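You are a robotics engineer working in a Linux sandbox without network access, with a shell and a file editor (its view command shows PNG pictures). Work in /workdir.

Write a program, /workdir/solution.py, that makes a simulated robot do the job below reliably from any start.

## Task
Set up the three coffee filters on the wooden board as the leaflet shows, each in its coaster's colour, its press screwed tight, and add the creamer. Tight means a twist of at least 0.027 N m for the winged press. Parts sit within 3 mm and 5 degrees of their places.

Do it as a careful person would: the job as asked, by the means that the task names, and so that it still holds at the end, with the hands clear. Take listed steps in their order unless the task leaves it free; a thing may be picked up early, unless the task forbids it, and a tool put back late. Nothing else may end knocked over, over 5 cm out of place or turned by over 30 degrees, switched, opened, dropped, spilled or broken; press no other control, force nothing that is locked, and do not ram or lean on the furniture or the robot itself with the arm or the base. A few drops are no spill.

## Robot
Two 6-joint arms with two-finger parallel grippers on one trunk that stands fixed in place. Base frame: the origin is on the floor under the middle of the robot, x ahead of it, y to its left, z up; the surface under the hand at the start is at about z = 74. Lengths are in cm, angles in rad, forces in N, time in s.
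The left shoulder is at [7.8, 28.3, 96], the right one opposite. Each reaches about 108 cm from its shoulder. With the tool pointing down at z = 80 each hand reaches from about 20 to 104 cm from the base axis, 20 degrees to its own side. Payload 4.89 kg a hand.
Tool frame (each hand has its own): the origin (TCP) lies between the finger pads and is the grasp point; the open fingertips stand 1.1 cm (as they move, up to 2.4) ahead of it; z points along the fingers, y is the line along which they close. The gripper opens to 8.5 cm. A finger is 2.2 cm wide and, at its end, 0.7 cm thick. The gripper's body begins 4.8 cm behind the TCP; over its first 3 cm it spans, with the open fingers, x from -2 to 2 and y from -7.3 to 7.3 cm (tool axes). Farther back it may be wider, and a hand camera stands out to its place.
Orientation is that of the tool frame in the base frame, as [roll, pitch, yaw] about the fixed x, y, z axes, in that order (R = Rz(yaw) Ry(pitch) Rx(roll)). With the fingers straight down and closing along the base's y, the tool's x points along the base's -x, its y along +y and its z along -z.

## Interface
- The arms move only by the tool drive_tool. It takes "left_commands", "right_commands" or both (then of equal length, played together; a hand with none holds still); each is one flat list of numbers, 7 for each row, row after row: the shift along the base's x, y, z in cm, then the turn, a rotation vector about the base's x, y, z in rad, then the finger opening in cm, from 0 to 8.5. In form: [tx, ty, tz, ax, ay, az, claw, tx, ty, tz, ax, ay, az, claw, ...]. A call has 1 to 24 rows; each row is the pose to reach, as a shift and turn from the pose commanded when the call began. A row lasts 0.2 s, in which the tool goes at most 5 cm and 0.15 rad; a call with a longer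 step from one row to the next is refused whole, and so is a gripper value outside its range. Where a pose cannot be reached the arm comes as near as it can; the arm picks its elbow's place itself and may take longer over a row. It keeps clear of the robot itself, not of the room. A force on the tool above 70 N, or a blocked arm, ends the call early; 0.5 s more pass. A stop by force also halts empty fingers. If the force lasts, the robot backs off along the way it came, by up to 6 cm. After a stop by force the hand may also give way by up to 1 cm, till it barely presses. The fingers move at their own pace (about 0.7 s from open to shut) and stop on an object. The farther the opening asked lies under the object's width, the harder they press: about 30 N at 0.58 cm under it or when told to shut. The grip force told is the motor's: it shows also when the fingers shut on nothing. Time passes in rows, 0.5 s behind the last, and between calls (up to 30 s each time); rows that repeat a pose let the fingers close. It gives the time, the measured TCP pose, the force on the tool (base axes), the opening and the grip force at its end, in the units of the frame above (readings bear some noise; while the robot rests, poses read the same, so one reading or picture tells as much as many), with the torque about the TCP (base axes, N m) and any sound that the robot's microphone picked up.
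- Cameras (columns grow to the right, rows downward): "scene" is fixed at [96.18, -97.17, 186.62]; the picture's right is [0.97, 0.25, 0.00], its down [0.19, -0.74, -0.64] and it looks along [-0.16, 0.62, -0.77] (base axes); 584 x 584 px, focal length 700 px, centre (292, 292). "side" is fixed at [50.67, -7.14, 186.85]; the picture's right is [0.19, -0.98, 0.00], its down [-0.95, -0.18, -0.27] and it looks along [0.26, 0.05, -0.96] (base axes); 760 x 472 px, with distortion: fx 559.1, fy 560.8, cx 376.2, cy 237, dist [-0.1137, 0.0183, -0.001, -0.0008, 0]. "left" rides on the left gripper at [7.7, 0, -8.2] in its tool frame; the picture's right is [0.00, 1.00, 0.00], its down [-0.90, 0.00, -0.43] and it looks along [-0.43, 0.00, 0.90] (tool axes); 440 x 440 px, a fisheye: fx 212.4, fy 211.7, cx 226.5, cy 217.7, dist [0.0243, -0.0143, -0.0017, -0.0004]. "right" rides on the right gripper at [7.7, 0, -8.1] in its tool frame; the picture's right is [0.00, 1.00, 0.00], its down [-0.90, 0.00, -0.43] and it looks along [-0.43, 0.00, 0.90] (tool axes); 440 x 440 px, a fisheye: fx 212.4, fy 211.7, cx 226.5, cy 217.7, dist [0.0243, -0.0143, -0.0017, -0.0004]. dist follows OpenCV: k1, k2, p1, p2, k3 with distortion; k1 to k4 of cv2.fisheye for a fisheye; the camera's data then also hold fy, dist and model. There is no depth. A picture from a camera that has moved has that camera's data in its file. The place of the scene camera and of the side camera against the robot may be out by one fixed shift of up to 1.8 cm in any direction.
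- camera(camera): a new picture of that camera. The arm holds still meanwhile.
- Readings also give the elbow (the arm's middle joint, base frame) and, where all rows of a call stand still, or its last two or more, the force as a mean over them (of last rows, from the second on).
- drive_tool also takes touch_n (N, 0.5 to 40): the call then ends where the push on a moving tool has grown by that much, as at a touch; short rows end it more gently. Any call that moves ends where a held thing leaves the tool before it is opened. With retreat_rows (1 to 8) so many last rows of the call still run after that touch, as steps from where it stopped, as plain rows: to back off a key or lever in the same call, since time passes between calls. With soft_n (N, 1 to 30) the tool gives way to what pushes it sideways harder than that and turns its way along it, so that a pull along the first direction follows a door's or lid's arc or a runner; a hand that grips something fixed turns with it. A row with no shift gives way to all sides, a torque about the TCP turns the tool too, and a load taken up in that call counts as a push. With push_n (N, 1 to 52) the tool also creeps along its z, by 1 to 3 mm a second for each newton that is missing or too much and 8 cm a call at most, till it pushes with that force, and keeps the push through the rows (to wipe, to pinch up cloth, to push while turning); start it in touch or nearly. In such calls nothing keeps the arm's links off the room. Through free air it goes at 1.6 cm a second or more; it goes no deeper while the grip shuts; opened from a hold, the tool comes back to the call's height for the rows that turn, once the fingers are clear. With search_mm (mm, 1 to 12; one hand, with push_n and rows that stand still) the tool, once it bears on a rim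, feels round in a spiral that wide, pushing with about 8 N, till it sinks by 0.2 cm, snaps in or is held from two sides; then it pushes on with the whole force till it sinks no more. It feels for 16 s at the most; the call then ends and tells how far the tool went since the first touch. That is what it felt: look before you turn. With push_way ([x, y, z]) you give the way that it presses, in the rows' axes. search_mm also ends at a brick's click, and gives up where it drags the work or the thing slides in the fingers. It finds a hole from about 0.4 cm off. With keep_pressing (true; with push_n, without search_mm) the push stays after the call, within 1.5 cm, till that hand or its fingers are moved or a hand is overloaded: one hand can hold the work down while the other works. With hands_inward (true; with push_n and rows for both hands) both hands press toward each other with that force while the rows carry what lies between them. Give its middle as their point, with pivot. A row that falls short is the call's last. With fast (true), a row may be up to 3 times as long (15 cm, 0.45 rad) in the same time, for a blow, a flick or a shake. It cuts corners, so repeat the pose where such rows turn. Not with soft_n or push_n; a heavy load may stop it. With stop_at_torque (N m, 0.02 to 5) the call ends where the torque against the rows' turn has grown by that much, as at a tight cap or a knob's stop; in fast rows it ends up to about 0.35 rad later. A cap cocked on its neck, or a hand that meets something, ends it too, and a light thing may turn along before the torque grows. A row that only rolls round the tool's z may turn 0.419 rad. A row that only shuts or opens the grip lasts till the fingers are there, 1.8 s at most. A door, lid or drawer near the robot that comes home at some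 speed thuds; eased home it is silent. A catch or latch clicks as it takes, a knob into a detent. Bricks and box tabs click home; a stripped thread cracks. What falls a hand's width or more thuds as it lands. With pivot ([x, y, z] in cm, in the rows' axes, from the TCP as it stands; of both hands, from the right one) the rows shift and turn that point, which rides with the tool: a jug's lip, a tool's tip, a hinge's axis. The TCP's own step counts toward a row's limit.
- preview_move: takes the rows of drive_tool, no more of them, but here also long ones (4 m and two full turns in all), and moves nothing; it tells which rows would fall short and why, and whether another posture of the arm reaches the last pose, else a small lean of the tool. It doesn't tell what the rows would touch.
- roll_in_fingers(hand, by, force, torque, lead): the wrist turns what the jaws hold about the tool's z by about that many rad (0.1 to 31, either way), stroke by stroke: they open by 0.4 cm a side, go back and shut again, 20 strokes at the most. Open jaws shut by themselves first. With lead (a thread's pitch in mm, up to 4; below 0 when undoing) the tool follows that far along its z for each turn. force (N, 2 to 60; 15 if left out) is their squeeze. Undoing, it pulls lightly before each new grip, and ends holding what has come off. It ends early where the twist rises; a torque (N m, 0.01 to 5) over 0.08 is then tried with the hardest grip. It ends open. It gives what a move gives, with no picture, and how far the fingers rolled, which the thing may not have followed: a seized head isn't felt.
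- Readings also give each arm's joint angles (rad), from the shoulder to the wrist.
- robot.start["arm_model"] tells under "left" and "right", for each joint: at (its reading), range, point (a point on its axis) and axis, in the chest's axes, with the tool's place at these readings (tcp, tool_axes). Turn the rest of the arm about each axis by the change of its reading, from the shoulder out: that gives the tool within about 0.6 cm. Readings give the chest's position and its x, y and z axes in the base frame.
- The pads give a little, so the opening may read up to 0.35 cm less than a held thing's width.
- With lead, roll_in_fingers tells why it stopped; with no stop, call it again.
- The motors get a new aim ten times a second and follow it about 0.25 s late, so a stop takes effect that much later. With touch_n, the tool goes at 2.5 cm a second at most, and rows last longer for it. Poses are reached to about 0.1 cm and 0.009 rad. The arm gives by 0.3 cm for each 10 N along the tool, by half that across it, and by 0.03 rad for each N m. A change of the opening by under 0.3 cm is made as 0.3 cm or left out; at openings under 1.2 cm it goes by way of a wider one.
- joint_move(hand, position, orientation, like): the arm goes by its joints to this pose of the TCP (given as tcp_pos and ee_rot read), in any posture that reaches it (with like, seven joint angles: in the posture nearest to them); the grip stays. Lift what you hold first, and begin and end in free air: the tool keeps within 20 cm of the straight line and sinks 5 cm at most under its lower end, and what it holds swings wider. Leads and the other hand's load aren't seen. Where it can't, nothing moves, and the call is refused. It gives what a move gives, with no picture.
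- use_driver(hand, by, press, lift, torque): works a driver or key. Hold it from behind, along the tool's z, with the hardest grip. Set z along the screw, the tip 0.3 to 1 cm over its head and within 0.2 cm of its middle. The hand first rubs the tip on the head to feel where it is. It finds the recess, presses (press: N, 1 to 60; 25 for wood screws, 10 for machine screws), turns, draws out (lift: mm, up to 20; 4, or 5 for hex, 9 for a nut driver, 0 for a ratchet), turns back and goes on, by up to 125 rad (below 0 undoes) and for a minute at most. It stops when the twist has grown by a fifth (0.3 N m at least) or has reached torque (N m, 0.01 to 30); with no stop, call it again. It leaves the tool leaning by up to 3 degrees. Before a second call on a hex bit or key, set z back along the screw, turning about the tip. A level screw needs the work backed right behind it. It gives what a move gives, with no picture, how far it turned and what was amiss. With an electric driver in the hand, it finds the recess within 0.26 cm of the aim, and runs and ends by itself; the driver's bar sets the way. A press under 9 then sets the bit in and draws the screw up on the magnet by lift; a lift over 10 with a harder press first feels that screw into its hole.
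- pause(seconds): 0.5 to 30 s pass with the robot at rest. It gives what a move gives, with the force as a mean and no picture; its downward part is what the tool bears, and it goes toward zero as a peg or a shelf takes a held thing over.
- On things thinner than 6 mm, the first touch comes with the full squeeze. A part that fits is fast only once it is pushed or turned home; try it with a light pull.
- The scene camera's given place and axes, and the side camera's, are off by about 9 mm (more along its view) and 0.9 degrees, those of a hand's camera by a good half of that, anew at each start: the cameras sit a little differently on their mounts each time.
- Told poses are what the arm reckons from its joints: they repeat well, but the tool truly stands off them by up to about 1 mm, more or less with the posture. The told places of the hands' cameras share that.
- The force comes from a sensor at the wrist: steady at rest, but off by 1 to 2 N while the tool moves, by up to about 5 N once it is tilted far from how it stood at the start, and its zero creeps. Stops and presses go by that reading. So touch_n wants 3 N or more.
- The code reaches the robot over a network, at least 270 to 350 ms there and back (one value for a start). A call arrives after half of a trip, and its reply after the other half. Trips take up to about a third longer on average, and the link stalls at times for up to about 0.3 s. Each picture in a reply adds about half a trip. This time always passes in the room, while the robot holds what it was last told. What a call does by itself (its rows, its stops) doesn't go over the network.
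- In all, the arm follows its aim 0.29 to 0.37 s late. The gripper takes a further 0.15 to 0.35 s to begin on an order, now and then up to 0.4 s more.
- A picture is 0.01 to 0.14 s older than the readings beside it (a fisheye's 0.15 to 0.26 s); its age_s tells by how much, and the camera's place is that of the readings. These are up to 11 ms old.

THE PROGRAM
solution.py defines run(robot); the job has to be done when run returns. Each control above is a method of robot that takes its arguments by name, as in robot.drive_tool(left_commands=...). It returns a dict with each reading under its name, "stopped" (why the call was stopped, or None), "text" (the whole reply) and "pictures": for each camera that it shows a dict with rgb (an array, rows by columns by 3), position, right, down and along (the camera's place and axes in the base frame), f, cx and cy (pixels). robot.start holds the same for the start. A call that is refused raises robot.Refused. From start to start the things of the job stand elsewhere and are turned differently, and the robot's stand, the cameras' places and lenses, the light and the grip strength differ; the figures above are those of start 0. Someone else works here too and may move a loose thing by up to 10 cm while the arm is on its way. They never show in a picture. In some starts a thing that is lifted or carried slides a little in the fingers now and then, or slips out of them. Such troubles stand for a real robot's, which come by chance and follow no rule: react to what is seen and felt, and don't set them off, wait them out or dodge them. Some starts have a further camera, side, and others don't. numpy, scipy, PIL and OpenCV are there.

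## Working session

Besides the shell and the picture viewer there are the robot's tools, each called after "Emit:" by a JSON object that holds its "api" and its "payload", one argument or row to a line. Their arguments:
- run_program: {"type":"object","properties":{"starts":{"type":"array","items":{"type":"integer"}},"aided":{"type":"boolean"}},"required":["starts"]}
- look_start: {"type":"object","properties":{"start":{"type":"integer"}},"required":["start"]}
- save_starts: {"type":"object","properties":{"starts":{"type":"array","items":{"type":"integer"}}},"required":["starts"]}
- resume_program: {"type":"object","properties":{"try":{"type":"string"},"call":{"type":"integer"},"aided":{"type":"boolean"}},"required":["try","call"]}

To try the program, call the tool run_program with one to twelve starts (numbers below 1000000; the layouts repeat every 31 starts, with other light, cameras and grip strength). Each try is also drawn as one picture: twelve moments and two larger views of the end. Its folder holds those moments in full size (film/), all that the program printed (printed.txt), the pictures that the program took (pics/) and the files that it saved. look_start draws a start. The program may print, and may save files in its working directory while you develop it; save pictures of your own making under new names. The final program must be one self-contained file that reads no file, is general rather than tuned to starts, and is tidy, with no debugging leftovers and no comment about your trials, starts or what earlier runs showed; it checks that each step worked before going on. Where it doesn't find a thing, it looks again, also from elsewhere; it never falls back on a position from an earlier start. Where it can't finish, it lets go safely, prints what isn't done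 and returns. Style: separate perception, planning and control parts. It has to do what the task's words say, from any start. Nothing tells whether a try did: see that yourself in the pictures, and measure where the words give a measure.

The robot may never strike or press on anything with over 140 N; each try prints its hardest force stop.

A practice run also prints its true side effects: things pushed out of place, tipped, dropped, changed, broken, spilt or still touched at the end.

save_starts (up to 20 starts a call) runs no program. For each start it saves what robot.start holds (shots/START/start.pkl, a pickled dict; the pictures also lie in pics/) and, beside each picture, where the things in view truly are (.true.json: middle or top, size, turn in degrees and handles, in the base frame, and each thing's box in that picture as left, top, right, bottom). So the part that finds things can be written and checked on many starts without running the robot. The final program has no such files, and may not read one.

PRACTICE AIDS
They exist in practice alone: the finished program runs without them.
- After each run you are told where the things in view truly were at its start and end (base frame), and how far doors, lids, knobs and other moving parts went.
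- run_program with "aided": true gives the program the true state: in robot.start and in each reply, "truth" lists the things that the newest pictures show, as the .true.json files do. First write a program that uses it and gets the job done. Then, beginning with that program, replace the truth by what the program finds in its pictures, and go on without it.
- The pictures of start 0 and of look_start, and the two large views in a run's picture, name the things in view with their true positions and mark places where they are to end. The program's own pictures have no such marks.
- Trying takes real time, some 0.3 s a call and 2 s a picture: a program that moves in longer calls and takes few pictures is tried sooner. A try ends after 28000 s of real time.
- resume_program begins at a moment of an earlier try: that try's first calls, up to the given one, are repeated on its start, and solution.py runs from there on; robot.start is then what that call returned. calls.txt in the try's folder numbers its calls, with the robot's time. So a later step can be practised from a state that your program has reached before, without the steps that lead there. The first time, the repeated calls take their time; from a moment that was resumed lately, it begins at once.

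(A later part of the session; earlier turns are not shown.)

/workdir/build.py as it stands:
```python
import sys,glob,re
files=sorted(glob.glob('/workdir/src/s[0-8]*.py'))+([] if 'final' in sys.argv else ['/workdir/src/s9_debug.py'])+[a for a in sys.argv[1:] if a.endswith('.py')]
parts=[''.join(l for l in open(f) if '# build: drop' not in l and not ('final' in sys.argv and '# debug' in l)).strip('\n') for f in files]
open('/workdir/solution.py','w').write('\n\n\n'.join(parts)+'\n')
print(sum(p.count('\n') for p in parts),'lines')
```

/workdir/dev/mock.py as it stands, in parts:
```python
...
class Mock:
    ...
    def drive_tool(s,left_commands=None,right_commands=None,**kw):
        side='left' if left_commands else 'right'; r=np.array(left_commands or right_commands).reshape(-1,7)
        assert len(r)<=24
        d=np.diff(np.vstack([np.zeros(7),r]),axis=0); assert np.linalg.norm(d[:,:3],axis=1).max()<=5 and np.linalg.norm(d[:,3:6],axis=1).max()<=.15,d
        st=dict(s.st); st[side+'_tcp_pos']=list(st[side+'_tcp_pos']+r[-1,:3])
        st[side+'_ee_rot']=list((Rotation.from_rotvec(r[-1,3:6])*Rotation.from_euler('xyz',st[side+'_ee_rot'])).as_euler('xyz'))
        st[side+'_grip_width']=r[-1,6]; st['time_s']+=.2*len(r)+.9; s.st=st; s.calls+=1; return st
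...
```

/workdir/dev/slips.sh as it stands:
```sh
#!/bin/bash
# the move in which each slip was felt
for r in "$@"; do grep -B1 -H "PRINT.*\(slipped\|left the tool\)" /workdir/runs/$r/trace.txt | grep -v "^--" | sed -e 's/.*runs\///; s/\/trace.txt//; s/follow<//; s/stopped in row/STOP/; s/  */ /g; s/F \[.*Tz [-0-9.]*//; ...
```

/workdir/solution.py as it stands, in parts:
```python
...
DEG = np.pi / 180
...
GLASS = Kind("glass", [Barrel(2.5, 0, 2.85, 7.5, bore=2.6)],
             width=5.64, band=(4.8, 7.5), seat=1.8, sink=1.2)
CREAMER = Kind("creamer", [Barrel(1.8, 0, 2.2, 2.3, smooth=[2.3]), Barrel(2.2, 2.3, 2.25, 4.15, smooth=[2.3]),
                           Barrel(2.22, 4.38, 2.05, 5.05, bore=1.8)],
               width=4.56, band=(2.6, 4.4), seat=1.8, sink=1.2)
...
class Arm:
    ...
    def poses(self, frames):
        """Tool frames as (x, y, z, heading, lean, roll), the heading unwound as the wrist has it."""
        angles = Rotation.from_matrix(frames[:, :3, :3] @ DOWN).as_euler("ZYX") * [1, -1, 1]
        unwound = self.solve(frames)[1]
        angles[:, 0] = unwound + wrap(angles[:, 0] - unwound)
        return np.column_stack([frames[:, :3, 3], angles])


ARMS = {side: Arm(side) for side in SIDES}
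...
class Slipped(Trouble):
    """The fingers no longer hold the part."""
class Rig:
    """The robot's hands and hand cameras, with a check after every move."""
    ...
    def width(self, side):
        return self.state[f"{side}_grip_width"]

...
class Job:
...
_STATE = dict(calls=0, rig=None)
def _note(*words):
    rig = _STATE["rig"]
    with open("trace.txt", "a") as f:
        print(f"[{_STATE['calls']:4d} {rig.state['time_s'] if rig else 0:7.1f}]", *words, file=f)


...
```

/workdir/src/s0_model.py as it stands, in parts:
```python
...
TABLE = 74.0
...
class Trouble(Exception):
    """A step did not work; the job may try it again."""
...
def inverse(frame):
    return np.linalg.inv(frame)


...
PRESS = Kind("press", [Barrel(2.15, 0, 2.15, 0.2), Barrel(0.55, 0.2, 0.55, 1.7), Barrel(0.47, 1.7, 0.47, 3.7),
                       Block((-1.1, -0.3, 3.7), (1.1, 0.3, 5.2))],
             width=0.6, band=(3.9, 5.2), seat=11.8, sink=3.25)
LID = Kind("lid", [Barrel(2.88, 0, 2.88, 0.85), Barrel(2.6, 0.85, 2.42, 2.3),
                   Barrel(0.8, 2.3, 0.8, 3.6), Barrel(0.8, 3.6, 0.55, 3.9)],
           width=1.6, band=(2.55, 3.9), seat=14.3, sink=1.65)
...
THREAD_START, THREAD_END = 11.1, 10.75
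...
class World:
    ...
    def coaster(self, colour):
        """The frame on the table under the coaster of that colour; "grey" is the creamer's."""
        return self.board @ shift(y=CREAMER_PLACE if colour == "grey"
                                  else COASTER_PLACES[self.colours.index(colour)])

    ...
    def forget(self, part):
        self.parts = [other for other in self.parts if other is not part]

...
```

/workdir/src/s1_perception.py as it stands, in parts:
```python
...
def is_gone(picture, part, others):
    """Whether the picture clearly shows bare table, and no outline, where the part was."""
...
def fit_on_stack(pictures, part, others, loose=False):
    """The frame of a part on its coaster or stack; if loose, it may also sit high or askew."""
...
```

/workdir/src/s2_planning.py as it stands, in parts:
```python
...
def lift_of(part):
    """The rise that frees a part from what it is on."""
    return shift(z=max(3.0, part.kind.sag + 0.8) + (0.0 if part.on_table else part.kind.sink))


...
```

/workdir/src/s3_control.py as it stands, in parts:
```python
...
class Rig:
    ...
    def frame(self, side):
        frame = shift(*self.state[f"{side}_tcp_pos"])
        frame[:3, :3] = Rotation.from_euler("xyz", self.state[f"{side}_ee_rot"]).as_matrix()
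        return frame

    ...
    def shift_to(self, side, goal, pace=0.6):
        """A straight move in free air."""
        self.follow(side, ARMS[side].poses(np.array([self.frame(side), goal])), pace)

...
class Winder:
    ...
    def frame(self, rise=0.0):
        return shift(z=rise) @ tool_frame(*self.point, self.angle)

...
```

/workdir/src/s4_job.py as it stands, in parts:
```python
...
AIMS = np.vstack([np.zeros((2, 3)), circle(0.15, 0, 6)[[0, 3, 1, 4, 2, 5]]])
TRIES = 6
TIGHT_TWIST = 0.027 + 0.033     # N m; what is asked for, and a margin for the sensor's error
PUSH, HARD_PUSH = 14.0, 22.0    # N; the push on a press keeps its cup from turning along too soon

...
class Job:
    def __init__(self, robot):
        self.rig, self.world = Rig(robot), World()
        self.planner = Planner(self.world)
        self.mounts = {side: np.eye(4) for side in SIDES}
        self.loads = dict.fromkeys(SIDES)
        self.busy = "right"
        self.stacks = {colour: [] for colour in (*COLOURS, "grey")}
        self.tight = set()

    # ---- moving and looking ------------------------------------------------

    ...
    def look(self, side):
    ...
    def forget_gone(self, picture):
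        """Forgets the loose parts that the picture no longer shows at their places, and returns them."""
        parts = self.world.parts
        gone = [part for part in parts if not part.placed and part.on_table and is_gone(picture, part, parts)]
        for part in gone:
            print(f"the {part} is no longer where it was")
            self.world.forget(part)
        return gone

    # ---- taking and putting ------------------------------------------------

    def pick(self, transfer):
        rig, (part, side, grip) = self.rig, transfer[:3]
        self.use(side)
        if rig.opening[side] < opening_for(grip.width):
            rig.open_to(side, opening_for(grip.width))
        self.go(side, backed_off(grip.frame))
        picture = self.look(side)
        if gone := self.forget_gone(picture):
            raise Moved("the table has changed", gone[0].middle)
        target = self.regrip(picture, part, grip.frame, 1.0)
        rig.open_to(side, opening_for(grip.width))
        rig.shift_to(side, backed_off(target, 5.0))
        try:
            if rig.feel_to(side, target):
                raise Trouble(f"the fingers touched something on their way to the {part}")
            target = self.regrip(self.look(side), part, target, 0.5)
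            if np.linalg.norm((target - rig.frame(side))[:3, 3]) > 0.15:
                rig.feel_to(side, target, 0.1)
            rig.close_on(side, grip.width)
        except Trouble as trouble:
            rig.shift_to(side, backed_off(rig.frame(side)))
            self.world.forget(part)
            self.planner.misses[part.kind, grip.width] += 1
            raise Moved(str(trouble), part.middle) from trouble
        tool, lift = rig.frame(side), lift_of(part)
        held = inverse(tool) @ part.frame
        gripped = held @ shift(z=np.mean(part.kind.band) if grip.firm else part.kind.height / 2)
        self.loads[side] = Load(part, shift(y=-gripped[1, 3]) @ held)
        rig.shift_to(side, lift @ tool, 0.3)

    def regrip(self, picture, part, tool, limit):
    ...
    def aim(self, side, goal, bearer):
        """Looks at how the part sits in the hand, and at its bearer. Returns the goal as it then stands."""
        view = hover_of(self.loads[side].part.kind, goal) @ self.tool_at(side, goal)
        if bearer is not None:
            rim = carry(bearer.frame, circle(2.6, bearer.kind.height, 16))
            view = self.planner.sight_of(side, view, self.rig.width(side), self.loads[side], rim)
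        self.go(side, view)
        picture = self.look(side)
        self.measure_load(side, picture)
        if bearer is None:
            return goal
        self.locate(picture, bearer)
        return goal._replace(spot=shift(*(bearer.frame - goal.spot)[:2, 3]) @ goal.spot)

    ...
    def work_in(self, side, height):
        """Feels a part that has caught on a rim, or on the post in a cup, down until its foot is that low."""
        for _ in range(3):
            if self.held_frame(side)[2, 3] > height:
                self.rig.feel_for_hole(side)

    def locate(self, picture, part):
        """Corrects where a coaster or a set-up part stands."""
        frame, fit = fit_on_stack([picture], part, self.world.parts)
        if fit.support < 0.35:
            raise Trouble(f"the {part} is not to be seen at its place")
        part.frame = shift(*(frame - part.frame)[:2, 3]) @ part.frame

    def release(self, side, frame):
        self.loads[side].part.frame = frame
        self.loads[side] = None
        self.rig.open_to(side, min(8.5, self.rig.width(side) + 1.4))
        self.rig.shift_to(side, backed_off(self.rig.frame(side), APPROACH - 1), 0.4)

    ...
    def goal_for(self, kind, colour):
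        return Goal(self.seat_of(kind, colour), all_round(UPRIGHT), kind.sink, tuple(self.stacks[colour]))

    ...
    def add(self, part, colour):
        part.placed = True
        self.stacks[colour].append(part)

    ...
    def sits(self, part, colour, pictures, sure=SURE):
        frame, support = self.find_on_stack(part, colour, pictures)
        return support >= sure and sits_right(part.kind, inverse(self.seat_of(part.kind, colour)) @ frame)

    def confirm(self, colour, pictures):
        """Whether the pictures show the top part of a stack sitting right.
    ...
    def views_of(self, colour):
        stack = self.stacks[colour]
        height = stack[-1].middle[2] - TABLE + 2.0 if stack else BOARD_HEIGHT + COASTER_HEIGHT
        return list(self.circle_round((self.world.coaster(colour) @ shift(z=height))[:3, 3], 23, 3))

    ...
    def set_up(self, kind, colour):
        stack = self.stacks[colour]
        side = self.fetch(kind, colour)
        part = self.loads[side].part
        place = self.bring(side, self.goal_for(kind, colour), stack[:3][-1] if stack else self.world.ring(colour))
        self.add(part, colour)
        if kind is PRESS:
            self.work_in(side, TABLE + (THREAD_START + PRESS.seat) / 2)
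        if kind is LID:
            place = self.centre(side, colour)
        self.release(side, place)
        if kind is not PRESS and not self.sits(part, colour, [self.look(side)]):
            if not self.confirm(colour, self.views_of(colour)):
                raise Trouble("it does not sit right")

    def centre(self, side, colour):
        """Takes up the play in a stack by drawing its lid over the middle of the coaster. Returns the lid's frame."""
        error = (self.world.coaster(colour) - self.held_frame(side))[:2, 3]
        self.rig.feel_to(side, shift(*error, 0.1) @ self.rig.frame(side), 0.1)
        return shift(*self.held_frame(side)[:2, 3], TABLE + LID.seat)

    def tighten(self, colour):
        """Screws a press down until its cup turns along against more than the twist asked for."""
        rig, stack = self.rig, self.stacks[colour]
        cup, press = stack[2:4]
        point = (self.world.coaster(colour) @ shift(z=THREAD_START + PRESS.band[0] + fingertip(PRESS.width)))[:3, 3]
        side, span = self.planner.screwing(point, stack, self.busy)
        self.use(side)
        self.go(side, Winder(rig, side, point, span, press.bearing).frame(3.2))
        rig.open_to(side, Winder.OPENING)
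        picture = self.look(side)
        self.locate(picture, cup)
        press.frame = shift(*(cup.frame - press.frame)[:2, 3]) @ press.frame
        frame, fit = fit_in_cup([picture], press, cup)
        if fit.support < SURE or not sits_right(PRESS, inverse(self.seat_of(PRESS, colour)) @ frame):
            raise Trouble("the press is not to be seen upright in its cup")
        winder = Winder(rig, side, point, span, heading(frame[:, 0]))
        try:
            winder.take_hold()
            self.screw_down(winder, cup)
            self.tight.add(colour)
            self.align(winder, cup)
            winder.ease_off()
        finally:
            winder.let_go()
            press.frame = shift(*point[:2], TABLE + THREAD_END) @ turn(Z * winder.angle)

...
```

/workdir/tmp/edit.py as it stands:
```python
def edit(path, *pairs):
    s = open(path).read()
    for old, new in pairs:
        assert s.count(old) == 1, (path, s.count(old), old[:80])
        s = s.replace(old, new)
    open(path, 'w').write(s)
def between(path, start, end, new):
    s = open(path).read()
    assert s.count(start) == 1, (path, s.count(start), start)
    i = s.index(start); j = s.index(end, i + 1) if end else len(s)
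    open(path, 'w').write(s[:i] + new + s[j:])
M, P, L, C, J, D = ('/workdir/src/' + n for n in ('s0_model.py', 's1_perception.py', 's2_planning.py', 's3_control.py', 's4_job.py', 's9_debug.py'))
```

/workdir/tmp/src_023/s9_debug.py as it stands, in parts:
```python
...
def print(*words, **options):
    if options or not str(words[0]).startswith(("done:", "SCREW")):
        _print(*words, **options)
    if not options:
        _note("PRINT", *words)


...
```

```bash
cd /workdir/tmp && cat > p8.py <<'EOF'
from edit import *
edit(J,
 ('''        self.tight = set()
''', '''        self.tight = set()
        self.vacated = []
'''),
 ('''        """Forgets the loose parts that the picture no longer shows at their places, and returns them."""
        parts = self.world.parts
        gone = [part for part in parts if not part.placed and part.on_table and is_gone(picture, part, parts)]
        for part in gone:
            print(f"the {part} is no longer where it was")
            self.world.forget(part)
''', '''        """Forgets the loose parts that the picture no longer shows at their places, and returns them.

        A part that was twice found again at the very place where it was missed is only hard to see.
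        """
        parts = self.world.parts
        gone = [part for part in parts if not part.placed and part.on_table and is_gone(picture, part, parts)
                and sum(np.linalg.norm(part.middle - place) < 0.5 for place in self.vacated) < 2]
        for part in gone:
            print(f"the {part} is no longer where it was")
            self.vacated.append(part.middle)
            self.world.forget(part)
'''),
 ('''    def pick(self, transfer):
''', '''    def grasp(self, transfer):
'''),
 ('''        tool, lift = rig.frame(side), lift_of(part)
        held = inverse(tool) @ part.frame
''', '''        held = inverse(rig.frame(side)) @ part.frame
'''),
 ('''        rig.shift_to(side, lift @ tool, 0.3)
''', '''
    def pick(self, transfer):
        self.grasp(transfer)
        self.rig.shift_to(transfer.side, lift_of(transfer.part) @ self.rig.frame(transfer.side), 0.3)
'''),
 ('''        self.locate(picture, bearer)
''', '''        self.locate([picture], bearer)
'''),
 ('''        self.locate(picture, cup)
''', '''        self.locate([picture], cup)
'''),
 ('''    def locate(self, picture, part):''', '''    def locate(self, pictures, part):'''),
 ('''        frame, fit = fit_on_stack([picture], part, self.world.parts)
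''', '''        frame, fit = fit_on_stack(pictures, part, self.world.parts)
'''),
 ('''        if kind is PRESS:
            self.work_in(side, TABLE + (THREAD_START + PRESS.seat) / 2)
        if kind is LID:
            place = self.centre(side, colour)
        self.release(side, place)
        if kind is not PRESS and not self.sits(part, colour, [self.look(side)]):
            if not self.confirm(colour, self.views_of(colour)):
                raise Trouble("it does not sit right")
''', '''        if kind is PRESS:
            self.work_in(side, TABLE + (THREAD_START + PRESS.seat) / 2)
        self.release(side, self.centre(side, colour) if kind is LID else place)
        if kind is LID:
            self.true_up(colour)
        elif kind is not PRESS and not self.sits(part, colour, [self.look(side)]):
            self.check_top(colour)

    def check_top(self, colour):
        """Makes sure from several sides that the top part of a stack sits right. Returns the pictures."""
        pictures = self.views_of(colour)
        if not self.confirm(colour, pictures):
            raise Trouble("it does not sit right")
        return pictures
'''),
 ('''    def tighten(self, colour):''', '''    def true_up(self, colour):
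        """Measures how far a finished stack stands off its coaster, and centres it anew while that is too far."""
        stack = self.stacks[colour]
        cup, _, lid = stack[2:]
        for tries_left in (2, 1, 0):
            pictures = self.check_top(colour)
            for part in (cup, lid):
                self.locate(pictures, part)
            error = np.linalg.norm(((cup.middle + lid.middle) / 2 - self.world.coaster(colour)[:3, 3])[:2])
            print("SCREW off", round(error, 2))  # debug
            transfer = error > OFF_CENTRE and tries_left and self.planner.transfer(lid, [self.goal_for(LID, colour)])
            if not transfer:
                return
            stack.pop().placed = False
            self.grasp(transfer)
            self.add(lid, colour)
            self.release(transfer.side, self.centre(transfer.side, colour))

    def tighten(self, colour):'''),
 ('''TRIES = 6
''', '''TRIES = 6
OFF_CENTRE = 0.16               # how far a stack may seem to stand off its coaster
'''))
EOF
python3 p8.py && cd .. && python3 build.py && bash dev/slips.sh $(cd runs; ls -d 023_* 024_* 026_* 020_*) | cut -c1-170
```

```text
2411 lines
020_start11-[ 201 426.0] L 6 [59.17 4.95 81.85] [ 0. -0. -0.] w 3.76 3.52 0.0  STOP 6 (left hand): shift_to<pick<fetch
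020_start11:[ 201 426.0]  the creamer: it slipped out of the fingers
020_start11-[ 308 636.5] L 23 [ 76.41 -27.2 88.62] [-48. 25. 0.] w 4.27 4.0 0.1  STOP 5 (left hand): go<aim<bring
020_start11:[ 308 636.5]  the cup of the red filter: it slipped out of the fingers
020_start11-[ 597 1252.5] R 6 [ 56.84 -27.28 79.86] [46. 38. -0.] w 0.0 0.0 19.4  STOP 6 (right hand): shift_to<pick<make_room
020_start11:[ 597 1252.5]  the press of the blue filter: it slipped out of the fingers
020_start11-[ 637 1338.8] R 16 [ 58.97 -13.03 94.4 ] [-39. 0. -0.] w 0.0 0.0 18.2  STOP 6 (right hand): go<aim<bring
020_start11:[ 637 1338.8]  the press of the blue filter: it slipped out of the fingers
020_start11-[ 684 1433.3] R 6 [52.11 -8.13 84.6 ] [-44. -0. 19.] w 4.4 4.45 0.0  shift_to<pick<make_room
020_start11:[ 684 1433.3]  the press of the blue filter: STOP 1 (right hand): the held thing left the tool; the commanded pose is now the measured one
020_start12-[ 717 1514.7] L 9 [ 73.17 19.42 100.17] [ 0. 15. 0.] w 0.8 0.73 0.0  STOP 9 (left hand): ['heard: thud'] go<aim<bring
020_start12:[ 717 1514.7]  the lid of the blue filter: it slipped out of the fingers
020_start3-[ 137 300.4] R 9 [ 73.03 -10.03 87.67] [60. -0. 0.] w 5.0 4.67 0.1  STOP 9 (right hand): go<bring<set_up
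020_start3:[ 137 300.4]  the drip plate of the gold filter: it slipped out of the fingers
020_start7-[ 51 106.6] L 6 [54.93 6.53 83.8 ] [ 0. 0. -0.] w 4.84 4.67 0.0  STOP 6 (left hand): shift_to<pick<fetch
020_start7:[ 51 106.6]  the glass of the red filter: it slipped out of the fingers
020_start7-[ 348 784.1] R 22 [ 87.95 -31. 86.7 ] [97. 1. -0.] w 3.5 3.36 0.1  STOP 9 (right hand): go<aim<bring
020_start7:[ 348 784.1]  the press of the gold filter: it slipped out of the fingers
020_start7-[ 418 931.3] R 6 [ 90.02 -31.95 84.46] [34. 0. 20.] w 4.4 4.32 0.1  shift_to<pick<make_room
020_start7:[ 418 931.3]  the press of the gold filter: STOP 1 (right hand): the held thing left the tool; the commanded pose is now the measured one
020_start7-[ 443 977.4] R 6 [ 89.89 -31.73 84.51] [35. -0. 20.] w 4.4 4.45 0.1  shift_to<pick<make_room
020_start7:[ 443 977.4]  the press of the blue filter: STOP 1 (right hand): the held thing left the tool; the commanded pose is now the measured one
020_start8-[ 857 1834.2] R 6 [ 98.9 -47.62 82.37] [26. 15. -0.] w 4.27 4.0 0.0  STOP 6 (right hand): shift_to<pick<fetch
020_start8:[ 857 1834.2]  the cup of the gold filter: it slipped out of the fingers
023_start15-[ 499 1116.7] R 17 [ 65.78 -24.47 80.2 ] [76. 27. -0.] w 0.0 0.0 22.6  STOP 12 (right hand) go<aim<bring
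023_start15:[ 499 1116.7]  the press of the blue filter: it slipped out of the fingers
023_start7-[ 224 502.8] R 6 [ 93.83 -26.12 82.7 ] [58. 15. -0.] w 4.27 3.97 0.1  STOP 6 (right hand): shift_to<pick<fetch
023_start7:[ 224 502.8]  the cup of the red filter: it slipped out of the fingers
023_start8-[ 238 547.2] R 20 [ 63.69 -18.54 84.46] [-74. 1. -0.] w 0.0 0.0 19.5  STOP 8 (right hand): go<aim<bring
023_start8:[ 238 547.2]  the press of the red filter: it slipped out of the fingers
023_start8-[ 600 1324.5] R 21 [61.37 -6.18 83.81] [-32. -0. 0.] w 0.8 0.84 0.1  STOP 13 (right hand) go<aim<bring
023_start8:[ 600 1324.5]  the lid of the gold filter: it slipped out of the fingers
024_start18-[ 101 227.2] L 21 [97.8 25.23 87.51] [-7. 15. -0.] w 4.84 4.75 0.0  STOP 6 (left hand): go<aim<bring
024_start18:[ 101 227.2]  the glass of the blue filter: it slipped out of the fingers
024_start23-[ 329 720.9] R 6 [ 57.95 -34.63 79.88] [-85. 37. 0.] w 0.0 0.0 20.8  STOP 6 (right hand): shift_to<pick<make_room
024_start23:[ 329 720.9]  the press of the gold filter: it slipped out of the fingers
024_start23-[ 351 777.7] R 16 [ 57.91 -30.34 83.75] [-86. -9. 1.] w 0.0 0.0 21.1  STOP 14 (right hand) go<aim<bring
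024_start23:[ 351 777.7]  the press of the gold filter: it slipped out of the fingers
024_start23-[ 921 1966.9] R 13 [63.92 -5.16 81.02] [-0. 0. -0.] w 0.8 0.71 0.1  STOP 13 (right hand) go<aim<bring
024_start23:[ 921 1966.9]  the press of the blue filter: it slipped out of the fingers
026_start16-[ 330 728.5] R 6 [ 75.72 -38.66 80.15] [-29. 42. 15.] w 0.16 0.0 32.9  STOP 6 (right hand): shift_to<pick<make_room
026_start16:[ 330 728.5]  the press of the gold filter: it slipped out of the fingers
026_start16-[ 358 785.6] R 6 [ 76.79 -38.57 80.06] [-25. 41. 15.] w 0.16 0.0 32.5  STOP 6 (right hand): shift_to<pick<make_room
026_start16:[ 358 785.6]  the press of the gold filter: it slipped out of the fingers
026_start18-[ 348 786.3] R 18 [55.01 8.54 97.82] [68. -0. -0.] w 0.0 0.0 31.4  STOP 17 (right hand) go<aim<bring
026_start18:[ 348 786.3]  the press of the gold filter: it slipped out of the fingers
026_start18-[ 368 825.5] R 6 [55.21 4.33 79.57] [-61. -56. -0.] w 1.4 1.44 0.0  STOP 6 (right hand): shift_to<pick<make_room
026_start18:[ 368 825.5]  the press of the gold filter: it slipped out of the fingers
026_start18-[ 522 1172.5] R 6 [53.13 -1.14 83.35] [-48. -0. 0.] w 0.0 0.0 32.0  STOP 6 (right hand): shift_to<pick<fetch
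026_start18:[ 522 1172.5]  the press of the blue filter: it slipped out of the fingers
026_start9-[ 516 1110.8] R 6 [ 59.02 -18.89 83.34] [-20. -0. -0.] w 0.0 0.0 32.4  STOP 6 (right hand): shift_to<pick<fetch
026_start9:[ 516 1110.8]  the press of the blue filter: it slipped out of the fingers
```

```bash
cd /workdir && cat > tmp/inject.py <<'EOF'
_INJ = dict(rng=None, rows=None, count=0)
_plain_drive, _plain_pick = Rig.drive, Job.pick


def _inj_pick(self, transfer):
    if _INJ["rng"] is None:
        _INJ["rng"] = np.random.default_rng(int(abs(sum(self.rig.robot.start["right_tcp_pos"])) * 100) + 7)
    rng = _INJ["rng"]
    chance = {PRESS: 0.06, GLASS: 0.3, CREAMER: 0.6}.get(transfer.part.kind, 0.3) * (transfer.grip.firm or 0.3)
    _INJ["rows"] = int(rng.uniform(4, 55)) if rng.uniform() < chance and _INJ["count"] < 5 else None
    _INJ["part"] = transfer.part
    return _plain_pick(self, transfer)


def _inj_drive(self, side, frames, **options):
    if _INJ["rows"] is None or self.held[side] is None or _sys._getframe(1).f_code.co_name != "follow":
        if options.get("touch_n") and self.held[side] is not None:
            _INJ["rows"] = None
        return _plain_drive(self, side, frames, **options)
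    if _INJ["rows"] >= len(frames):
        _INJ["rows"] -= len(frames)
        return _plain_drive(self, side, frames, **options)
    n, _INJ["rows"] = _INJ["rows"], None
    _INJ["count"] += 1
    start, frames = self.frame(side), np.array(frames)[:n + 3]
    openings = np.full(len(frames), self.opening[side])
    openings[n:] = self.width(side) + 0.5
    rows = np.column_stack([frames[:, :3, 3] - start[:3, 3],
                            Rotation.from_matrix(frames[:, :3, :3] @ start[:3, :3].T).as_rotvec(), openings])
    _STATE["calls"] += 1
    self.state = self.robot.drive_tool(**{f"{side}_commands": rows.ravel().tolist()})
    self.held[side] = None
    _note("PRINT INJECT", _INJ["part"], "at", self.frame(side)[:3, 3].round(1), "lean", round(ARMS[side].poses(self.frame(side)[None])[0, 4] / DEG))
    _plain_drive(self, side, [self.frame(side)])
    raise Slipped("it slipped out of the fingers")


Rig.drive, Job.pick = _inj_drive, _inj_pick
EOF
python3 build.py tmp/inject.py && python3 -c "import ast;ast.parse(open('solution.py').read())" && rm -rf tmp/src_027 && cp -r src tmp/src_027
```

```text
2448 lines
```

Emit:
{"api": "run_program", "payload": {
  "starts": [36,37,41,43,44,48,50,52],
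  "aided": true
}}

```text
start 36: the program ran to its end; ended at 1854 s after 848 calls; force stops 0; side effects: none; picture: runs/027_start36/film.png
truly, at the start (base frame, cm): short glass middle [85.5, 14.4, 77.8], turned 66.0 degrees; red drip plate middle [88.8, -21.2, 74.9], turned -110.0 degrees; red brewing cup middle [87.5, -37.9, 76.7], turned 79.0 degrees; red phin lid middle [92.0, 26.1, 75.9], turned 51.0 degrees; short glass middle [103.0, 13.2, 77.8], turned 61.0 degrees; gold drip plate middle [80.5, -60.1, 74.9], turned 53.0 degrees; gold brewing cup middle [60.5, -40.3, 76.7], turned -103.0 degrees; gold phin lid middle [66.5, 14.0, 75.9], turned 104.0 degrees; short glass middle [52.1, 17.5, 77.8], turned -160.0 degrees; blue drip plate middle [87.7, -5.0, 74.9], turned -122.0 degrees; blue brewing cup middle [70.4, -38.6, 76.7], turned -27.0 degrees; blue phin lid middle [57.0, -9.1, 75.9], turned -121.0 degrees; china creamer middle [74.8, 27.0, 76.5], turned -108.0 degrees; winged press middle [97.5, -47.1, 75.6], turned -112.0 degrees; winged press middle [59.3, -48.7, 75.6], turned -15.0 degrees; winged press middle [67.3, -54.6, 75.6], turned 120.0 degrees
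truly, at the end (base frame, cm): short glass middle [73.1, 0.5, 79.6], turned 47.0 degrees; red drip plate middle [73.0, 0.5, 83.6], turned 75.0 degrees; red brewing cup middle [73.0, 0.5, 86.3], turned -90.0 degrees; red phin lid middle [73.0, 0.5, 90.3], turned 13.0 degrees; short glass middle [72.9, -20.5, 79.6], turned -14.0 degrees; gold drip plate middle [73.0, -10.1, 83.6], turned 153.0 degrees; gold brewing cup middle [73.1, -10.1, 86.3], turned -91.0 degrees; gold phin lid middle [73.0, -10.1, 90.3], turned 178.0 degrees; short glass middle [73.0, -10.0, 79.6], turned -92.0 degrees; blue drip plate middle [72.9, -20.5, 83.6], turned -148.0 degrees; blue brewing cup middle [73.0, -20.5, 86.3], turned 90.0 degrees; blue phin lid middle [72.9, -20.5, 90.3], turned -152.0 degrees; china creamer middle [72.8, -28.1, 78.3], turned 177.0 degrees; winged press middle [73.0, -20.5, 87.4], turned 151.0 degrees; winged press middle [73.0, 0.5, 87.4], turned -32.0 degrees; winged press middle [73.1, -10.1, 87.4], turned -74.0 degrees
trouble with the glass of the blue filter: it slipped out of the fingers
trouble with the drip plate of the blue filter: it slipped out of the fingers
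trouble with the drip plate of the blue filter: it slipped out of the fingers
trouble with the drip plate of the blue filter: it slipped out of the fingers
the blue drip plate is in its place
trouble with the cup of the blue filter: it slipped out of the fingers
trouble with the lid of the red filter: it slipped out of the fingers
cpu 94.2 sim 1854.0

start 37: the program ran to its end; ended at 1355 s after 601 calls; force stops 0; side effects: none; picture: runs/027_start37/film.png
truly, at the start (base frame, cm): short glass middle [103.3, 28.0, 77.8], turned -127.0 degrees; red drip plate middle [88.5, 9.2, 74.9], turned 75.0 degrees; red brewing cup middle [88.1, -21.7, 76.7], turned -17.0 degrees; red phin lid middle [70.9, 41.4, 75.9], turned -107.0 degrees; short glass middle [92.7, 37.5, 77.8], turned -65.0 degrees; gold drip plate middle [88.8, -2.8, 74.9], turned -102.0 degrees; gold brewing cup middle [57.1, -13.2, 76.7], turned 33.0 degrees; gold phin lid middle [56.6, 12.9, 75.9], turned 92.0 degrees; short glass middle [60.5, 4.3, 77.8], turned 136.0 degrees; blue drip plate middle [89.2, 24.5, 74.9], turned -9.0 degrees; blue brewing cup middle [78.5, -25.2, 76.7], turned -91.0 degrees; blue phin lid middle [54.6, 21.8, 75.9], turned 139.0 degrees; china creamer middle [59.6, 37.8, 76.5], turned 125.0 degrees; winged press middle [70.6, -26.3, 75.6], turned -101.0 degrees; winged press middle [84.7, -37.9, 75.6], turned 102.0 degrees; winged press middle [76.5, -38.7, 75.6], turned 84.0 degrees
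truly, at the end (base frame, cm): short glass middle [111.0, 26.0, 77.8], turned -129.0 degrees; red drip plate middle [73.1, 15.4, 83.6], turned 156.0 degrees; red brewing cup middle [73.1, 15.3, 86.3], turned 89.0 degrees; red phin lid middle [73.0, 15.4, 90.3], turned -136.0 degrees; short glass middle [73.1, 5.0, 79.6], turned -127.0 degrees; gold drip plate middle [73.0, 5.0, 83.6], turned 119.0 degrees; gold brewing cup middle [73.0, 5.0, 86.3], turned -88.0 degrees; gold phin lid middle [72.9, 5.0, 90.3], turned 77.0 degrees; short glass middle [73.1, 15.5, 79.6], turned 179.0 degrees; blue drip plate middle [89.2, 24.5, 74.9], turned -9.0 degrees; blue brewing cup middle [78.5, -25.2, 76.7], turned -91.0 degrees; blue phin lid middle [54.6, 21.8, 75.9], turned 139.0 degrees; china creamer middle [73.0, -13.0, 78.3], turned -142.0 degrees; winged press middle [73.1, 15.3, 87.4], turned 104.0 degrees; winged press middle [72.3, -37.3, 75.2], turned 168.0 degrees; winged press middle [73.0, 5.0, 87.4], turned -120.0 degrees
trouble with the glass of the red filter: it slipped out of the fingers
the glass is not where it was
trouble with the glass of the blue filter: no hand can take the part
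trouble with the glass of the blue filter: no hand can take the part
trouble with the glass of the blue filter: no hand can take the part
trouble with clearing up: the arm fell short of a pose
trouble with the glass of the blue filter: no hand can take the part
trouble with the glass of the blue filter: no hand can take the part
trouble with the glass of the blue filter: no hand can take the part
trouble with clearing up: the arm fell short of a pose
trouble with clearing up: the arm fell short of a pose
trouble with the press of the red filter: it slipped out of the fingers
the press is no longer where it was
NOT DONE: the glass of the blue filter, and what comes after it there
cpu 141.6 sim 1354.8

start 41: the program ran to its end; ended at 1126 s after 510 calls; force stops 0; side effects: none; picture: runs/027_start41/film.png
truly, at the start (base frame, cm): short glass middle [103.1, 15.8, 77.8], turned 48.0 degrees; red drip plate middle [89.1, 6.1, 74.9], turned -169.0 degrees; red brewing cup middle [88.0, -51.2, 76.7], turned -163.0 degrees; red phin lid middle [74.2, 29.5, 75.9], turned 7.0 degrees; short glass middle [76.3, 43.8, 77.8], turned 161.0 degrees; gold drip plate middle [91.3, -19.3, 74.9], turned 0.0 degrees; gold brewing cup middle [53.2, -41.1, 76.7], turned -75.0 degrees; gold phin lid middle [87.7, 26.3, 75.9], turned -96.0 degrees; short glass middle [57.3, 15.2, 77.8], turned 161.0 degrees; blue drip plate middle [100.7, 31.3, 74.9], turned 75.0 degrees; blue brewing cup middle [57.5, -3.0, 76.7], turned -90.0 degrees; blue phin lid middle [72.0, 18.1, 75.9], turned 150.0 degrees; china creamer middle [96.4, 41.3, 76.5], turned -107.0 degrees; winged press middle [65.9, -35.4, 75.6], turned -132.0 degrees; winged press middle [71.1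, -49.9, 75.6], turned -108.0 degrees; winged press middle [94.0, -28.9, 75.6], turned 22.0 degrees
truly, at the end (base frame, cm): short glass middle [73.1, -5.0, 79.6], turned 18.0 degrees; red drip plate middle [73.0, 5.6, 83.6], turned -34.0 degrees; red brewing cup middle [72.9, 5.6, 86.3], turned 90.0 degrees; red phin lid middle [73.0, 5.5, 90.3], turned -22.0 degrees; short glass middle [88.7, -11.0, 76.7], turned 87.0 degrees; gold drip plate middle [73.0, -5.1, 83.6], turned 155.0 degrees; gold brewing cup middle [73.1, -5.1, 86.3], turned 89.0 degrees; gold phin lid middle [73.0, -5.1, 90.3], turned -142.0 degrees; short glass middle [73.1, 5.5, 79.6], turned 148.0 degrees; blue drip plate middle [100.7, 31.3, 74.9], turned 75.0 degrees; blue brewing cup middle [57.5, -3.0, 76.7], turned -90.0 degrees; blue phin lid middle [72.0, 18.1, 75.9], turned 150.0 degrees; china creamer middle [73.1, -23.1, 78.3], turned 133.0 degrees; winged press middle [72.9, 5.6, 87.4], turned 137.0 degrees; winged press middle [73.1, -5.1, 87.4], turned 94.0 degrees; winged press middle [94.0, -28.9, 75.6], turned 22.0 degrees
trouble with the glass of the blue filter: it slipped out of the fingers
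trouble with the glass of the blue filter: no hand can take the part
trouble with the glass of the blue filter: no hand can take the part
trouble with the glass of the blue filter: no hand can take the part
trouble with clearing up: the arm fell short of a pose
trouble with clearing up: the arm fell short of a pose
trouble with clearing up: the arm fell short of a pose
trouble with the glass of the blue filter: no hand can take the part
trouble with the glass of the blue filter: no hand can take the part
trouble with clearing up: the arm fell short of a pose
trouble with clearing up: the arm fell short of a pose
trouble with the press of the gold filter: it slipped out of the fingers
NOT DONE: the glass of the blue filter, and what comes after it there
cpu 81.9 sim 1126.2

start 43: the program ran to its end; ended at 3021 s after 1188 calls; force stops 0; side effects: none; picture: runs/027_start43/film.png
truly, at the start (base frame, cm): short glass middle [83.7, 35.3, 77.8], turned -3.0 degrees; red drip plate middle [84.7, -12.4, 74.9], turned -88.0 degrees; red brewing cup middle [73.5, -41.7, 76.7], turned 120.0 degrees; red phin lid middle [83.5, 22.4, 75.9], turned -25.0 degrees; short glass middle [51.6, 11.7, 77.8], turned -177.0 degrees; gold drip plate middle [85.9, -29.0, 74.9], turned -82.0 degrees; gold brewing cup middle [91.2, -53.3, 76.7], turned -99.0 degrees; gold phin lid middle [59.6, 1.7, 75.9], turned -83.0 degrees; short glass middle [96.2, 19.8, 77.8], turned -84.0 degrees; blue drip plate middle [86.5, -1.0, 74.9], turned -90.0 degrees; blue brewing cup middle [85.4, -63.7, 76.7], turned 71.0 degrees; blue phin lid middle [73.7, 19.3, 75.9], turned -138.0 degrees; china creamer middle [70.8, 34.4, 76.5], turned -43.0 degrees; winged press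 middle [82.4, -47.1, 75.6], turned -117.0 degrees; winged press middle [104.1, -36.7, 75.6], turned 44.0 degrees; winged press middle [59.6, -21.0, 75.6], turned 5.0 degrees
truly, at the end (base frame, cm): short glass middle [73.1, -20.5, 79.6], turned -24.0 degrees; red drip plate middle [73.0, 0.4, 83.6], turned 9.0 degrees; red brewing cup middle [73.0, 0.4, 86.3], turned -91.0 degrees; red phin lid middle [73.0, 0.3, 90.3], turned 20.0 degrees; short glass middle [73.1, 0.5, 79.6], turned 166.0 degrees; gold drip plate middle [73.0, -10.0, 83.6], turned -175.0 degrees; gold brewing cup middle [72.9, -10.1, 86.3], turned 91.0 degrees; gold phin lid middle [73.0, -10.0, 90.3], turned -66.0 degrees; short glass middle [73.1, -10.0, 79.6], turned -146.0 degrees; blue drip plate middle [73.1, -20.5, 83.6], turned 36.0 degrees; blue brewing cup middle [73.0, -20.6, 86.3], turned -89.0 degrees; blue phin lid middle [72.9, -20.6, 90.3], turned 161.0 degrees; china creamer middle [73.0, -28.1, 78.3], turned -18.0 degrees; winged press middle [72.9, -10.1, 87.4], turned 107.0 degrees; winged press middle [73.0, -20.6, 87.4], turned 36.0 degrees; winged press middle [73.0, 0.4, 87.4], turned 49.0 degrees
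the creamer is not where it was
trouble with the creamer: it slipped out of the fingers
trouble with the glass of the blue filter: it slipped out of the fingers
trouble with the drip plate of the gold filter: it slipped out of the fingers
trouble with the drip plate of the gold filter: it slipped out of the fingers
trouble with the drip plate of the gold filter: it slipped out of the fingers
trouble with the drip plate of the gold filter: the part could not be brought within reach
trouble with the press of the red filter: it slipped out of the fingers
trouble with the press of the blue filter: it slipped out of the fingers
cpu 523.2 sim 3021.0

start 44: the program ran to its end; ended at 2355 s after 1012 calls; force stops 0; side effects: none; picture: runs/027_start44/film.png
truly, at the start (base frame, cm): short glass middle [97.0, 31.8, 77.8], turned 58.0 degrees; red drip plate middle [89.1, 0.9, 74.9], turned -103.0 degrees; red brewing cup middle [95.3, -42.6, 76.7], turned 24.0 degrees; red phin lid middle [83.6, 31.0, 75.9], turned -122.0 degrees; short glass middle [94.0, 22.1, 77.8], turned -65.0 degrees; gold drip plate middle [86.0, -19.9, 74.9], turned -90.0 degrees; gold brewing cup middle [57.1, -29.6, 76.7], turned -166.0 degrees; gold phin lid middle [74.0, 39.9, 75.9], turned -3.0 degrees; short glass middle [81.3, 20.3, 77.8], turned -94.0 degrees; blue drip plate middle [87.9, 11.5, 74.9], turned 179.0 degrees; blue brewing cup middle [83.3, -30.8, 76.7], turned -168.0 degrees; blue phin lid middle [68.7, 25.3, 75.9], turned -15.0 degrees; china creamer middle [79.3, 49.3, 76.5], turned 25.0 degrees; winged press middle [70.7, -33.0, 75.6], turned 179.0 degrees; winged press middle [75.5, -46.7, 75.6], turned -104.0 degrees; winged press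 middle [59.7, -7.5, 75.6], turned 37.0 degrees
truly, at the end (base frame, cm): short glass middle [73.1, -10.5, 79.6], turned -36.0 degrees; red drip plate middle [73.0, 10.5, 83.6], turned 30.0 degrees; red brewing cup middle [73.1, 10.5, 86.3], turned -91.0 degrees; red phin lid middle [73.0, 10.5, 90.3], turned -153.0 degrees; short glass middle [73.1, 0.0, 79.6], turned -113.0 degrees; gold drip plate middle [73.0, 0.0, 83.6], turned 77.0 degrees; gold brewing cup middle [73.0, 0.0, 86.3], turned -90.0 degrees; gold phin lid middle [73.0, 0.0, 90.3], turned -64.0 degrees; short glass middle [73.1, 10.5, 79.6], turned -110.0 degrees; blue drip plate middle [73.0, -10.5, 83.6], turned -102.0 degrees; blue brewing cup middle [73.1, -10.4, 86.3], turned -91.0 degrees; blue phin lid middle [73.0, -10.5, 90.3], turned 46.0 degrees; china creamer middle [63.2, -9.7, 76.2], turned -44.0 degrees; winged press middle [73.1, 10.5, 87.4], turned 151.0 degrees; winged press middle [73.1, -10.4, 87.4], turned 105.0 degrees; winged press middle [73.0, 0.0, 87.4], turned 96.0 degrees
the glass is no longer where it was
the table has changed
the glass is no longer where it was
the table has changed
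trouble with the creamer: it slipped out of the fingers
trouble with the creamer: it slipped out of the fingers
trouble with the creamer: no hand can take the part
trouble with the creamer: no hand can take the part
trouble with the creamer: no hand can take the part
trouble with the creamer: no hand can take the part
trouble with the drip plate of the gold filter: it slipped out of the fingers
trouble with the cup of the red filter: it slipped out of the fingers
trouble with the cup of the red filter: it slipped out of the fingers
the press is not where it was
the press is not where it was
NOT DONE: the creamer, and what comes after it there
cpu 215.8 sim 2355.0

start 48: the program ran to its end; ended at 2418 s after 985 calls; force stops 0; side effects: none; picture: runs/027_start48/film.png
truly, at the start (base frame, cm): short glass middle [56.7, 12.9, 77.8], turned -7.0 degrees; red drip plate middle [91.1, 4.2, 74.9], turned -102.0 degrees; red brewing cup middle [91.3, -23.8, 76.7], turned -81.0 degrees; red phin lid middle [92.3, 35.6, 75.9], turned 46.0 degrees; short glass middle [87.5, 25.8, 77.8], turned 12.0 degrees; gold drip plate middle [90.8, -12.3, 74.9], turned -71.0 degrees; gold brewing cup middle [93.9, -38.5, 76.7], turned -144.0 degrees; gold phin lid middle [55.7, 24.7, 75.9], turned -59.0 degrees; short glass middle [58.0, 1.3, 77.8], turned -10.0 degrees; blue drip plate middle [92.1, 47.3, 74.9], turned -15.0 degrees; blue brewing cup middle [81.2, -27.0, 76.7], turned -43.0 degrees; blue phin lid middle [66.9, 38.5, 75.9], turned 172.0 degrees; china creamer middle [76.6, 35.9, 76.5], turned 138.0 degrees; winged press middle [57.5, -17.0, 75.6], turned -86.0 degrees; winged press middle [58.8, -30.1, 75.6], turned -179.0 degrees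; winged press middle [73.9, -40.5, 75.6], turned 89.0 degrees
truly, at the end (base frame, cm): short glass middle [73.1, 15.4, 79.6], turned -24.0 degrees; red drip plate middle [73.1, 15.4, 83.6], turned 33.0 degrees; red brewing cup middle [73.0, 15.4, 86.3], turned 91.0 degrees; red phin lid middle [72.9, 15.4, 90.3], turned 77.0 degrees; short glass middle [73.1, -5.5, 79.6], turned 54.0 degrees; gold drip plate middle [83.4, 3.0, 74.9], turned -110.0 degrees; gold brewing cup middle [93.9, -38.5, 76.7], turned -144.0 degrees; gold phin lid middle [55.7, 24.7, 75.9], turned -59.0 degrees; short glass middle [73.0, 4.9, 79.6], turned -10.0 degrees; blue drip plate middle [73.1, -5.4, 83.6], turned 41.0 degrees; blue brewing cup middle [81.1, -2.6, 77.1], turned 13.0 degrees; blue phin lid middle [59.0, 4.8, 75.9], turned -114.0 degrees; china creamer middle [73.0, -13.0, 78.3], turned 48.0 degrees; winged press middle [57.5, -17.0, 75.6], turned -86.0 degrees; winged press middle [73.0, 15.4, 87.4], turned -180.0 degrees; winged press middle [81.4, -3.6, 76.9], turned 43.0 degrees
trouble with the drip plate of the gold filter: it slipped out of the fingers
trouble with the drip plate of the gold filter: it slipped out of the fingers
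trouble with the drip plate of the gold filter: it slipped out of the fingers
trouble with the drip plate of the gold filter: no hand can take the part
trouble with the drip plate of the gold filter: no hand can take the part
trouble with the drip plate of the gold filter: no hand can take the part
trouble with the drip plate of the blue filter: it slipped out of the fingers
trouble with the drip plate of the blue filter: it slipped out of the fingers
trouble with the lid of the blue filter: the blue cup is not to be seen at its place
the top of the blue stack is not as it should be
the top of the blue stack is not as it should be
trouble with the cup of the blue filter: no hand can take the part
trouble with taking the blue cup off the board: no hand can take the part
trouble with taking the blue cup off the board: no hand can take the part
trouble with taking the blue cup off the board: no hand can take the part
trouble with taking the blue cup off the board: no hand can take the part
trouble with taking the blue cup off the board: no hand can take the part
trouble with taking the blue cup off the board: no hand can take the part
trouble with the cup of the blue filter: no hand can take the part
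trouble with the cup of the blue filter: no hand can take the part
trouble with the cup of the blue filter: no hand can take the part
trouble with the cup of the blue filter: no hand can take the part
trouble with the cup of the blue filter: no hand can take the part
NOT DONE: taking the blue cup off the board, and what comes after it there
NOT DONE: the drip plate of the gold filter, and what comes after it there
NOT DONE: the cup of the blue filter, and what comes after it there
cpu 494.8 sim 2418.1

start 50: the program ran to its end; ended at 1742 s after 751 calls; force stops 0; side effects: none; picture: runs/027_start50/film.png
truly, at the start (base frame, cm): short glass middle [65.9, 34.6, 77.8], turned -178.0 degrees; red drip plate middle [86.0, -6.1, 74.9], turned 7.0 degrees; red brewing cup middle [98.7, -41.2, 76.7], turned -86.0 degrees; red phin lid middle [54.7, 13.3, 75.9], turned -15.0 degrees; short glass middle [70.8, 16.6, 77.8], turned 16.0 degrees; gold drip plate middle [90.4, -27.1, 74.9], turned -59.0 degrees; gold brewing cup middle [89.1, -45.1, 76.7], turned 90.0 degrees; gold phin lid middle [53.3, 23.7, 75.9], turned 24.0 degrees; short glass middle [83.4, 20.6, 77.8], turned 167.0 degrees; blue drip plate middle [90.7, 5.1, 74.9], turned 180.0 degrees; blue brewing cup middle [77.4, -40.5, 76.7], turned 141.0 degrees; blue phin lid middle [102.1, 24.2, 75.9], turned -123.0 degrees; china creamer middle [93.6, 33.7, 76.5], turned -119.0 degrees; winged press middle [60.7, -3.8, 75.6], turned 48.0 degrees; winged press middle [55.3, -40.7, 75.6], turned -122.0 degrees; winged press middle [61.1, -30.7, 75.6], turned -90.0 degrees
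truly, at the end (base frame, cm): short glass middle [89.7, 34.4, 76.7], turned -140.0 degrees; red drip plate middle [73.0, 5.5, 83.6], turned 124.0 degrees; red brewing cup middle [73.1, 5.5, 86.3], turned 87.0 degrees; red phin lid middle [73.0, 5.5, 90.3], turned 2.0 degrees; short glass middle [73.1, 5.5, 79.6], turned 13.0 degrees; gold drip plate middle [90.4, -27.1, 74.9], turned -59.0 degrees; gold brewing cup middle [89.1, -45.1, 76.7], turned 90.0 degrees; gold phin lid middle [53.3, 23.7, 75.9], turned 24.0 degrees; short glass middle [80.3, 15.0, 76.7], turned -146.0 degrees; blue drip plate middle [90.7, 5.1, 74.9], turned 180.0 degrees; blue brewing cup middle [77.4, -40.5, 76.7], turned 141.0 degrees; blue phin lid middle [102.1, 24.2, 75.9], turned -123.0 degrees; china creamer middle [53.1, -17.0, 76.5], turned 130.0 degrees; winged press middle [60.7, -3.8, 75.6], turned 48.0 degrees; winged press middle [73.1, 5.5, 87.4], turned 132.0 degrees; winged press middle [61.1, -30.7, 75.6], turned -90.0 degrees
trouble with the glass of the gold filter: it slipped out of the fingers
the glass is no longer where it was
the table has changed
trouble with the glass of the gold filter: it slipped out of the fingers
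trouble with the glass of the gold filter: it slipped out of the fingers
trouble with the glass of the gold filter: it slipped out of the fingers
the fingers touched something on their way to the glass
trouble with the glass of the gold filter: no hand can take the part
trouble with the glass of the gold filter: no hand can take the part
trouble with the creamer: it slipped out of the fingers
trouble with the creamer: the part could not be brought within reach
trouble with the creamer: it slipped out of the fingers
trouble with the creamer: it slipped out of the fingers
trouble with the creamer: it slipped out of the fingers
trouble with the creamer: the part could not be brought within reach
trouble with the glass of the blue filter: no hand can take the part
trouble with the glass of the blue filter: no hand can take the part
trouble with the glass of the blue filter: no hand can take the part
trouble with the glass of the blue filter: no hand can take the part
trouble with the glass of the blue filter: no hand can take the part
trouble with the glass of the blue filter: no hand can take the part
the red lid is not where it was
NOT DONE: the glass of the gold filter, and what comes after it there
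NOT DONE: the creamer, and what comes after it there
NOT DONE: the glass of the blue filter, and what comes after it there
cpu 229.3 sim 1741.9

start 52: the program ran to its end; ended at 1601 s after 725 calls; force stops 0; side effects: none; picture: runs/027_start52/film.png
truly, at the start (base frame, cm): short glass middle [49.8, 6.5, 77.8], turned 29.0 degrees; red drip plate middle [86.8, -0.4, 74.9], turned -72.0 degrees; red brewing cup middle [93.8, -23.5, 76.7], turned 1.0 degrees; red phin lid middle [97.7, 35.9, 75.9], turned 155.0 degrees; short glass middle [77.1, 36.5, 77.8], turned 78.0 degrees; gold drip plate middle [87.2, -14.5, 74.9], turned -97.0 degrees; gold brewing cup middle [74.9, -48.4, 76.7], turned 58.0 degrees; gold phin lid middle [61.0, 9.4, 75.9], turned -80.0 degrees; short glass middle [77.6, 49.4, 77.8], turned -173.0 degrees; blue drip plate middle [78.6, 23.5, 74.9], turned 119.0 degrees; blue brewing cup middle [83.5, -34.9, 76.7], turned -77.0 degrees; blue phin lid middle [53.6, 33.5, 75.9], turned 52.0 degrees; china creamer middle [90.5, 21.7, 76.5], turned 61.0 degrees; winged press middle [68.6, -31.2, 75.6], turned -69.0 degrees; winged press middle [60.6, -2.0, 75.6], turned 1.0 degrees; winged press middle [94.5, -33.1, 75.6], turned 179.0 degrees
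truly, at the end (base frame, cm): short glass middle [73.1, 10.5, 79.6], turned 57.0 degrees; red drip plate middle [73.1, 10.5, 83.6], turned -57.0 degrees; red brewing cup middle [73.1, 10.4, 86.3], turned 91.0 degrees; red phin lid middle [73.0, 10.4, 90.3], turned 95.0 degrees; short glass middle [73.1, 0.0, 79.6], turned 17.0 degrees; gold drip plate middle [73.0, 0.0, 83.6], turned 61.0 degrees; gold brewing cup middle [73.1, 0.0, 86.3], turned -91.0 degrees; gold phin lid middle [73.0, -0.1, 90.3], turned -97.0 degrees; short glass middle [73.1, -10.5, 79.6], turned 64.0 degrees; blue drip plate middle [73.0, -10.6, 83.6], turned -160.0 degrees; blue brewing cup middle [73.0, -10.6, 86.3], turned 91.0 degrees; blue phin lid middle [72.9, -10.5, 90.3], turned -18.0 degrees; china creamer middle [73.0, -18.1, 78.3], turned -15.0 degrees; winged press middle [73.1, 0.0, 87.4], turned 74.0 degrees; winged press middle [73.1, 10.4, 87.4], turned 16.0 degrees
trouble with the lid of the blue filter: it slipped out of the fingers
trouble with the lid of the blue filter: it slipped out of the fingers
cpu 95.4 sim 1601.2
```

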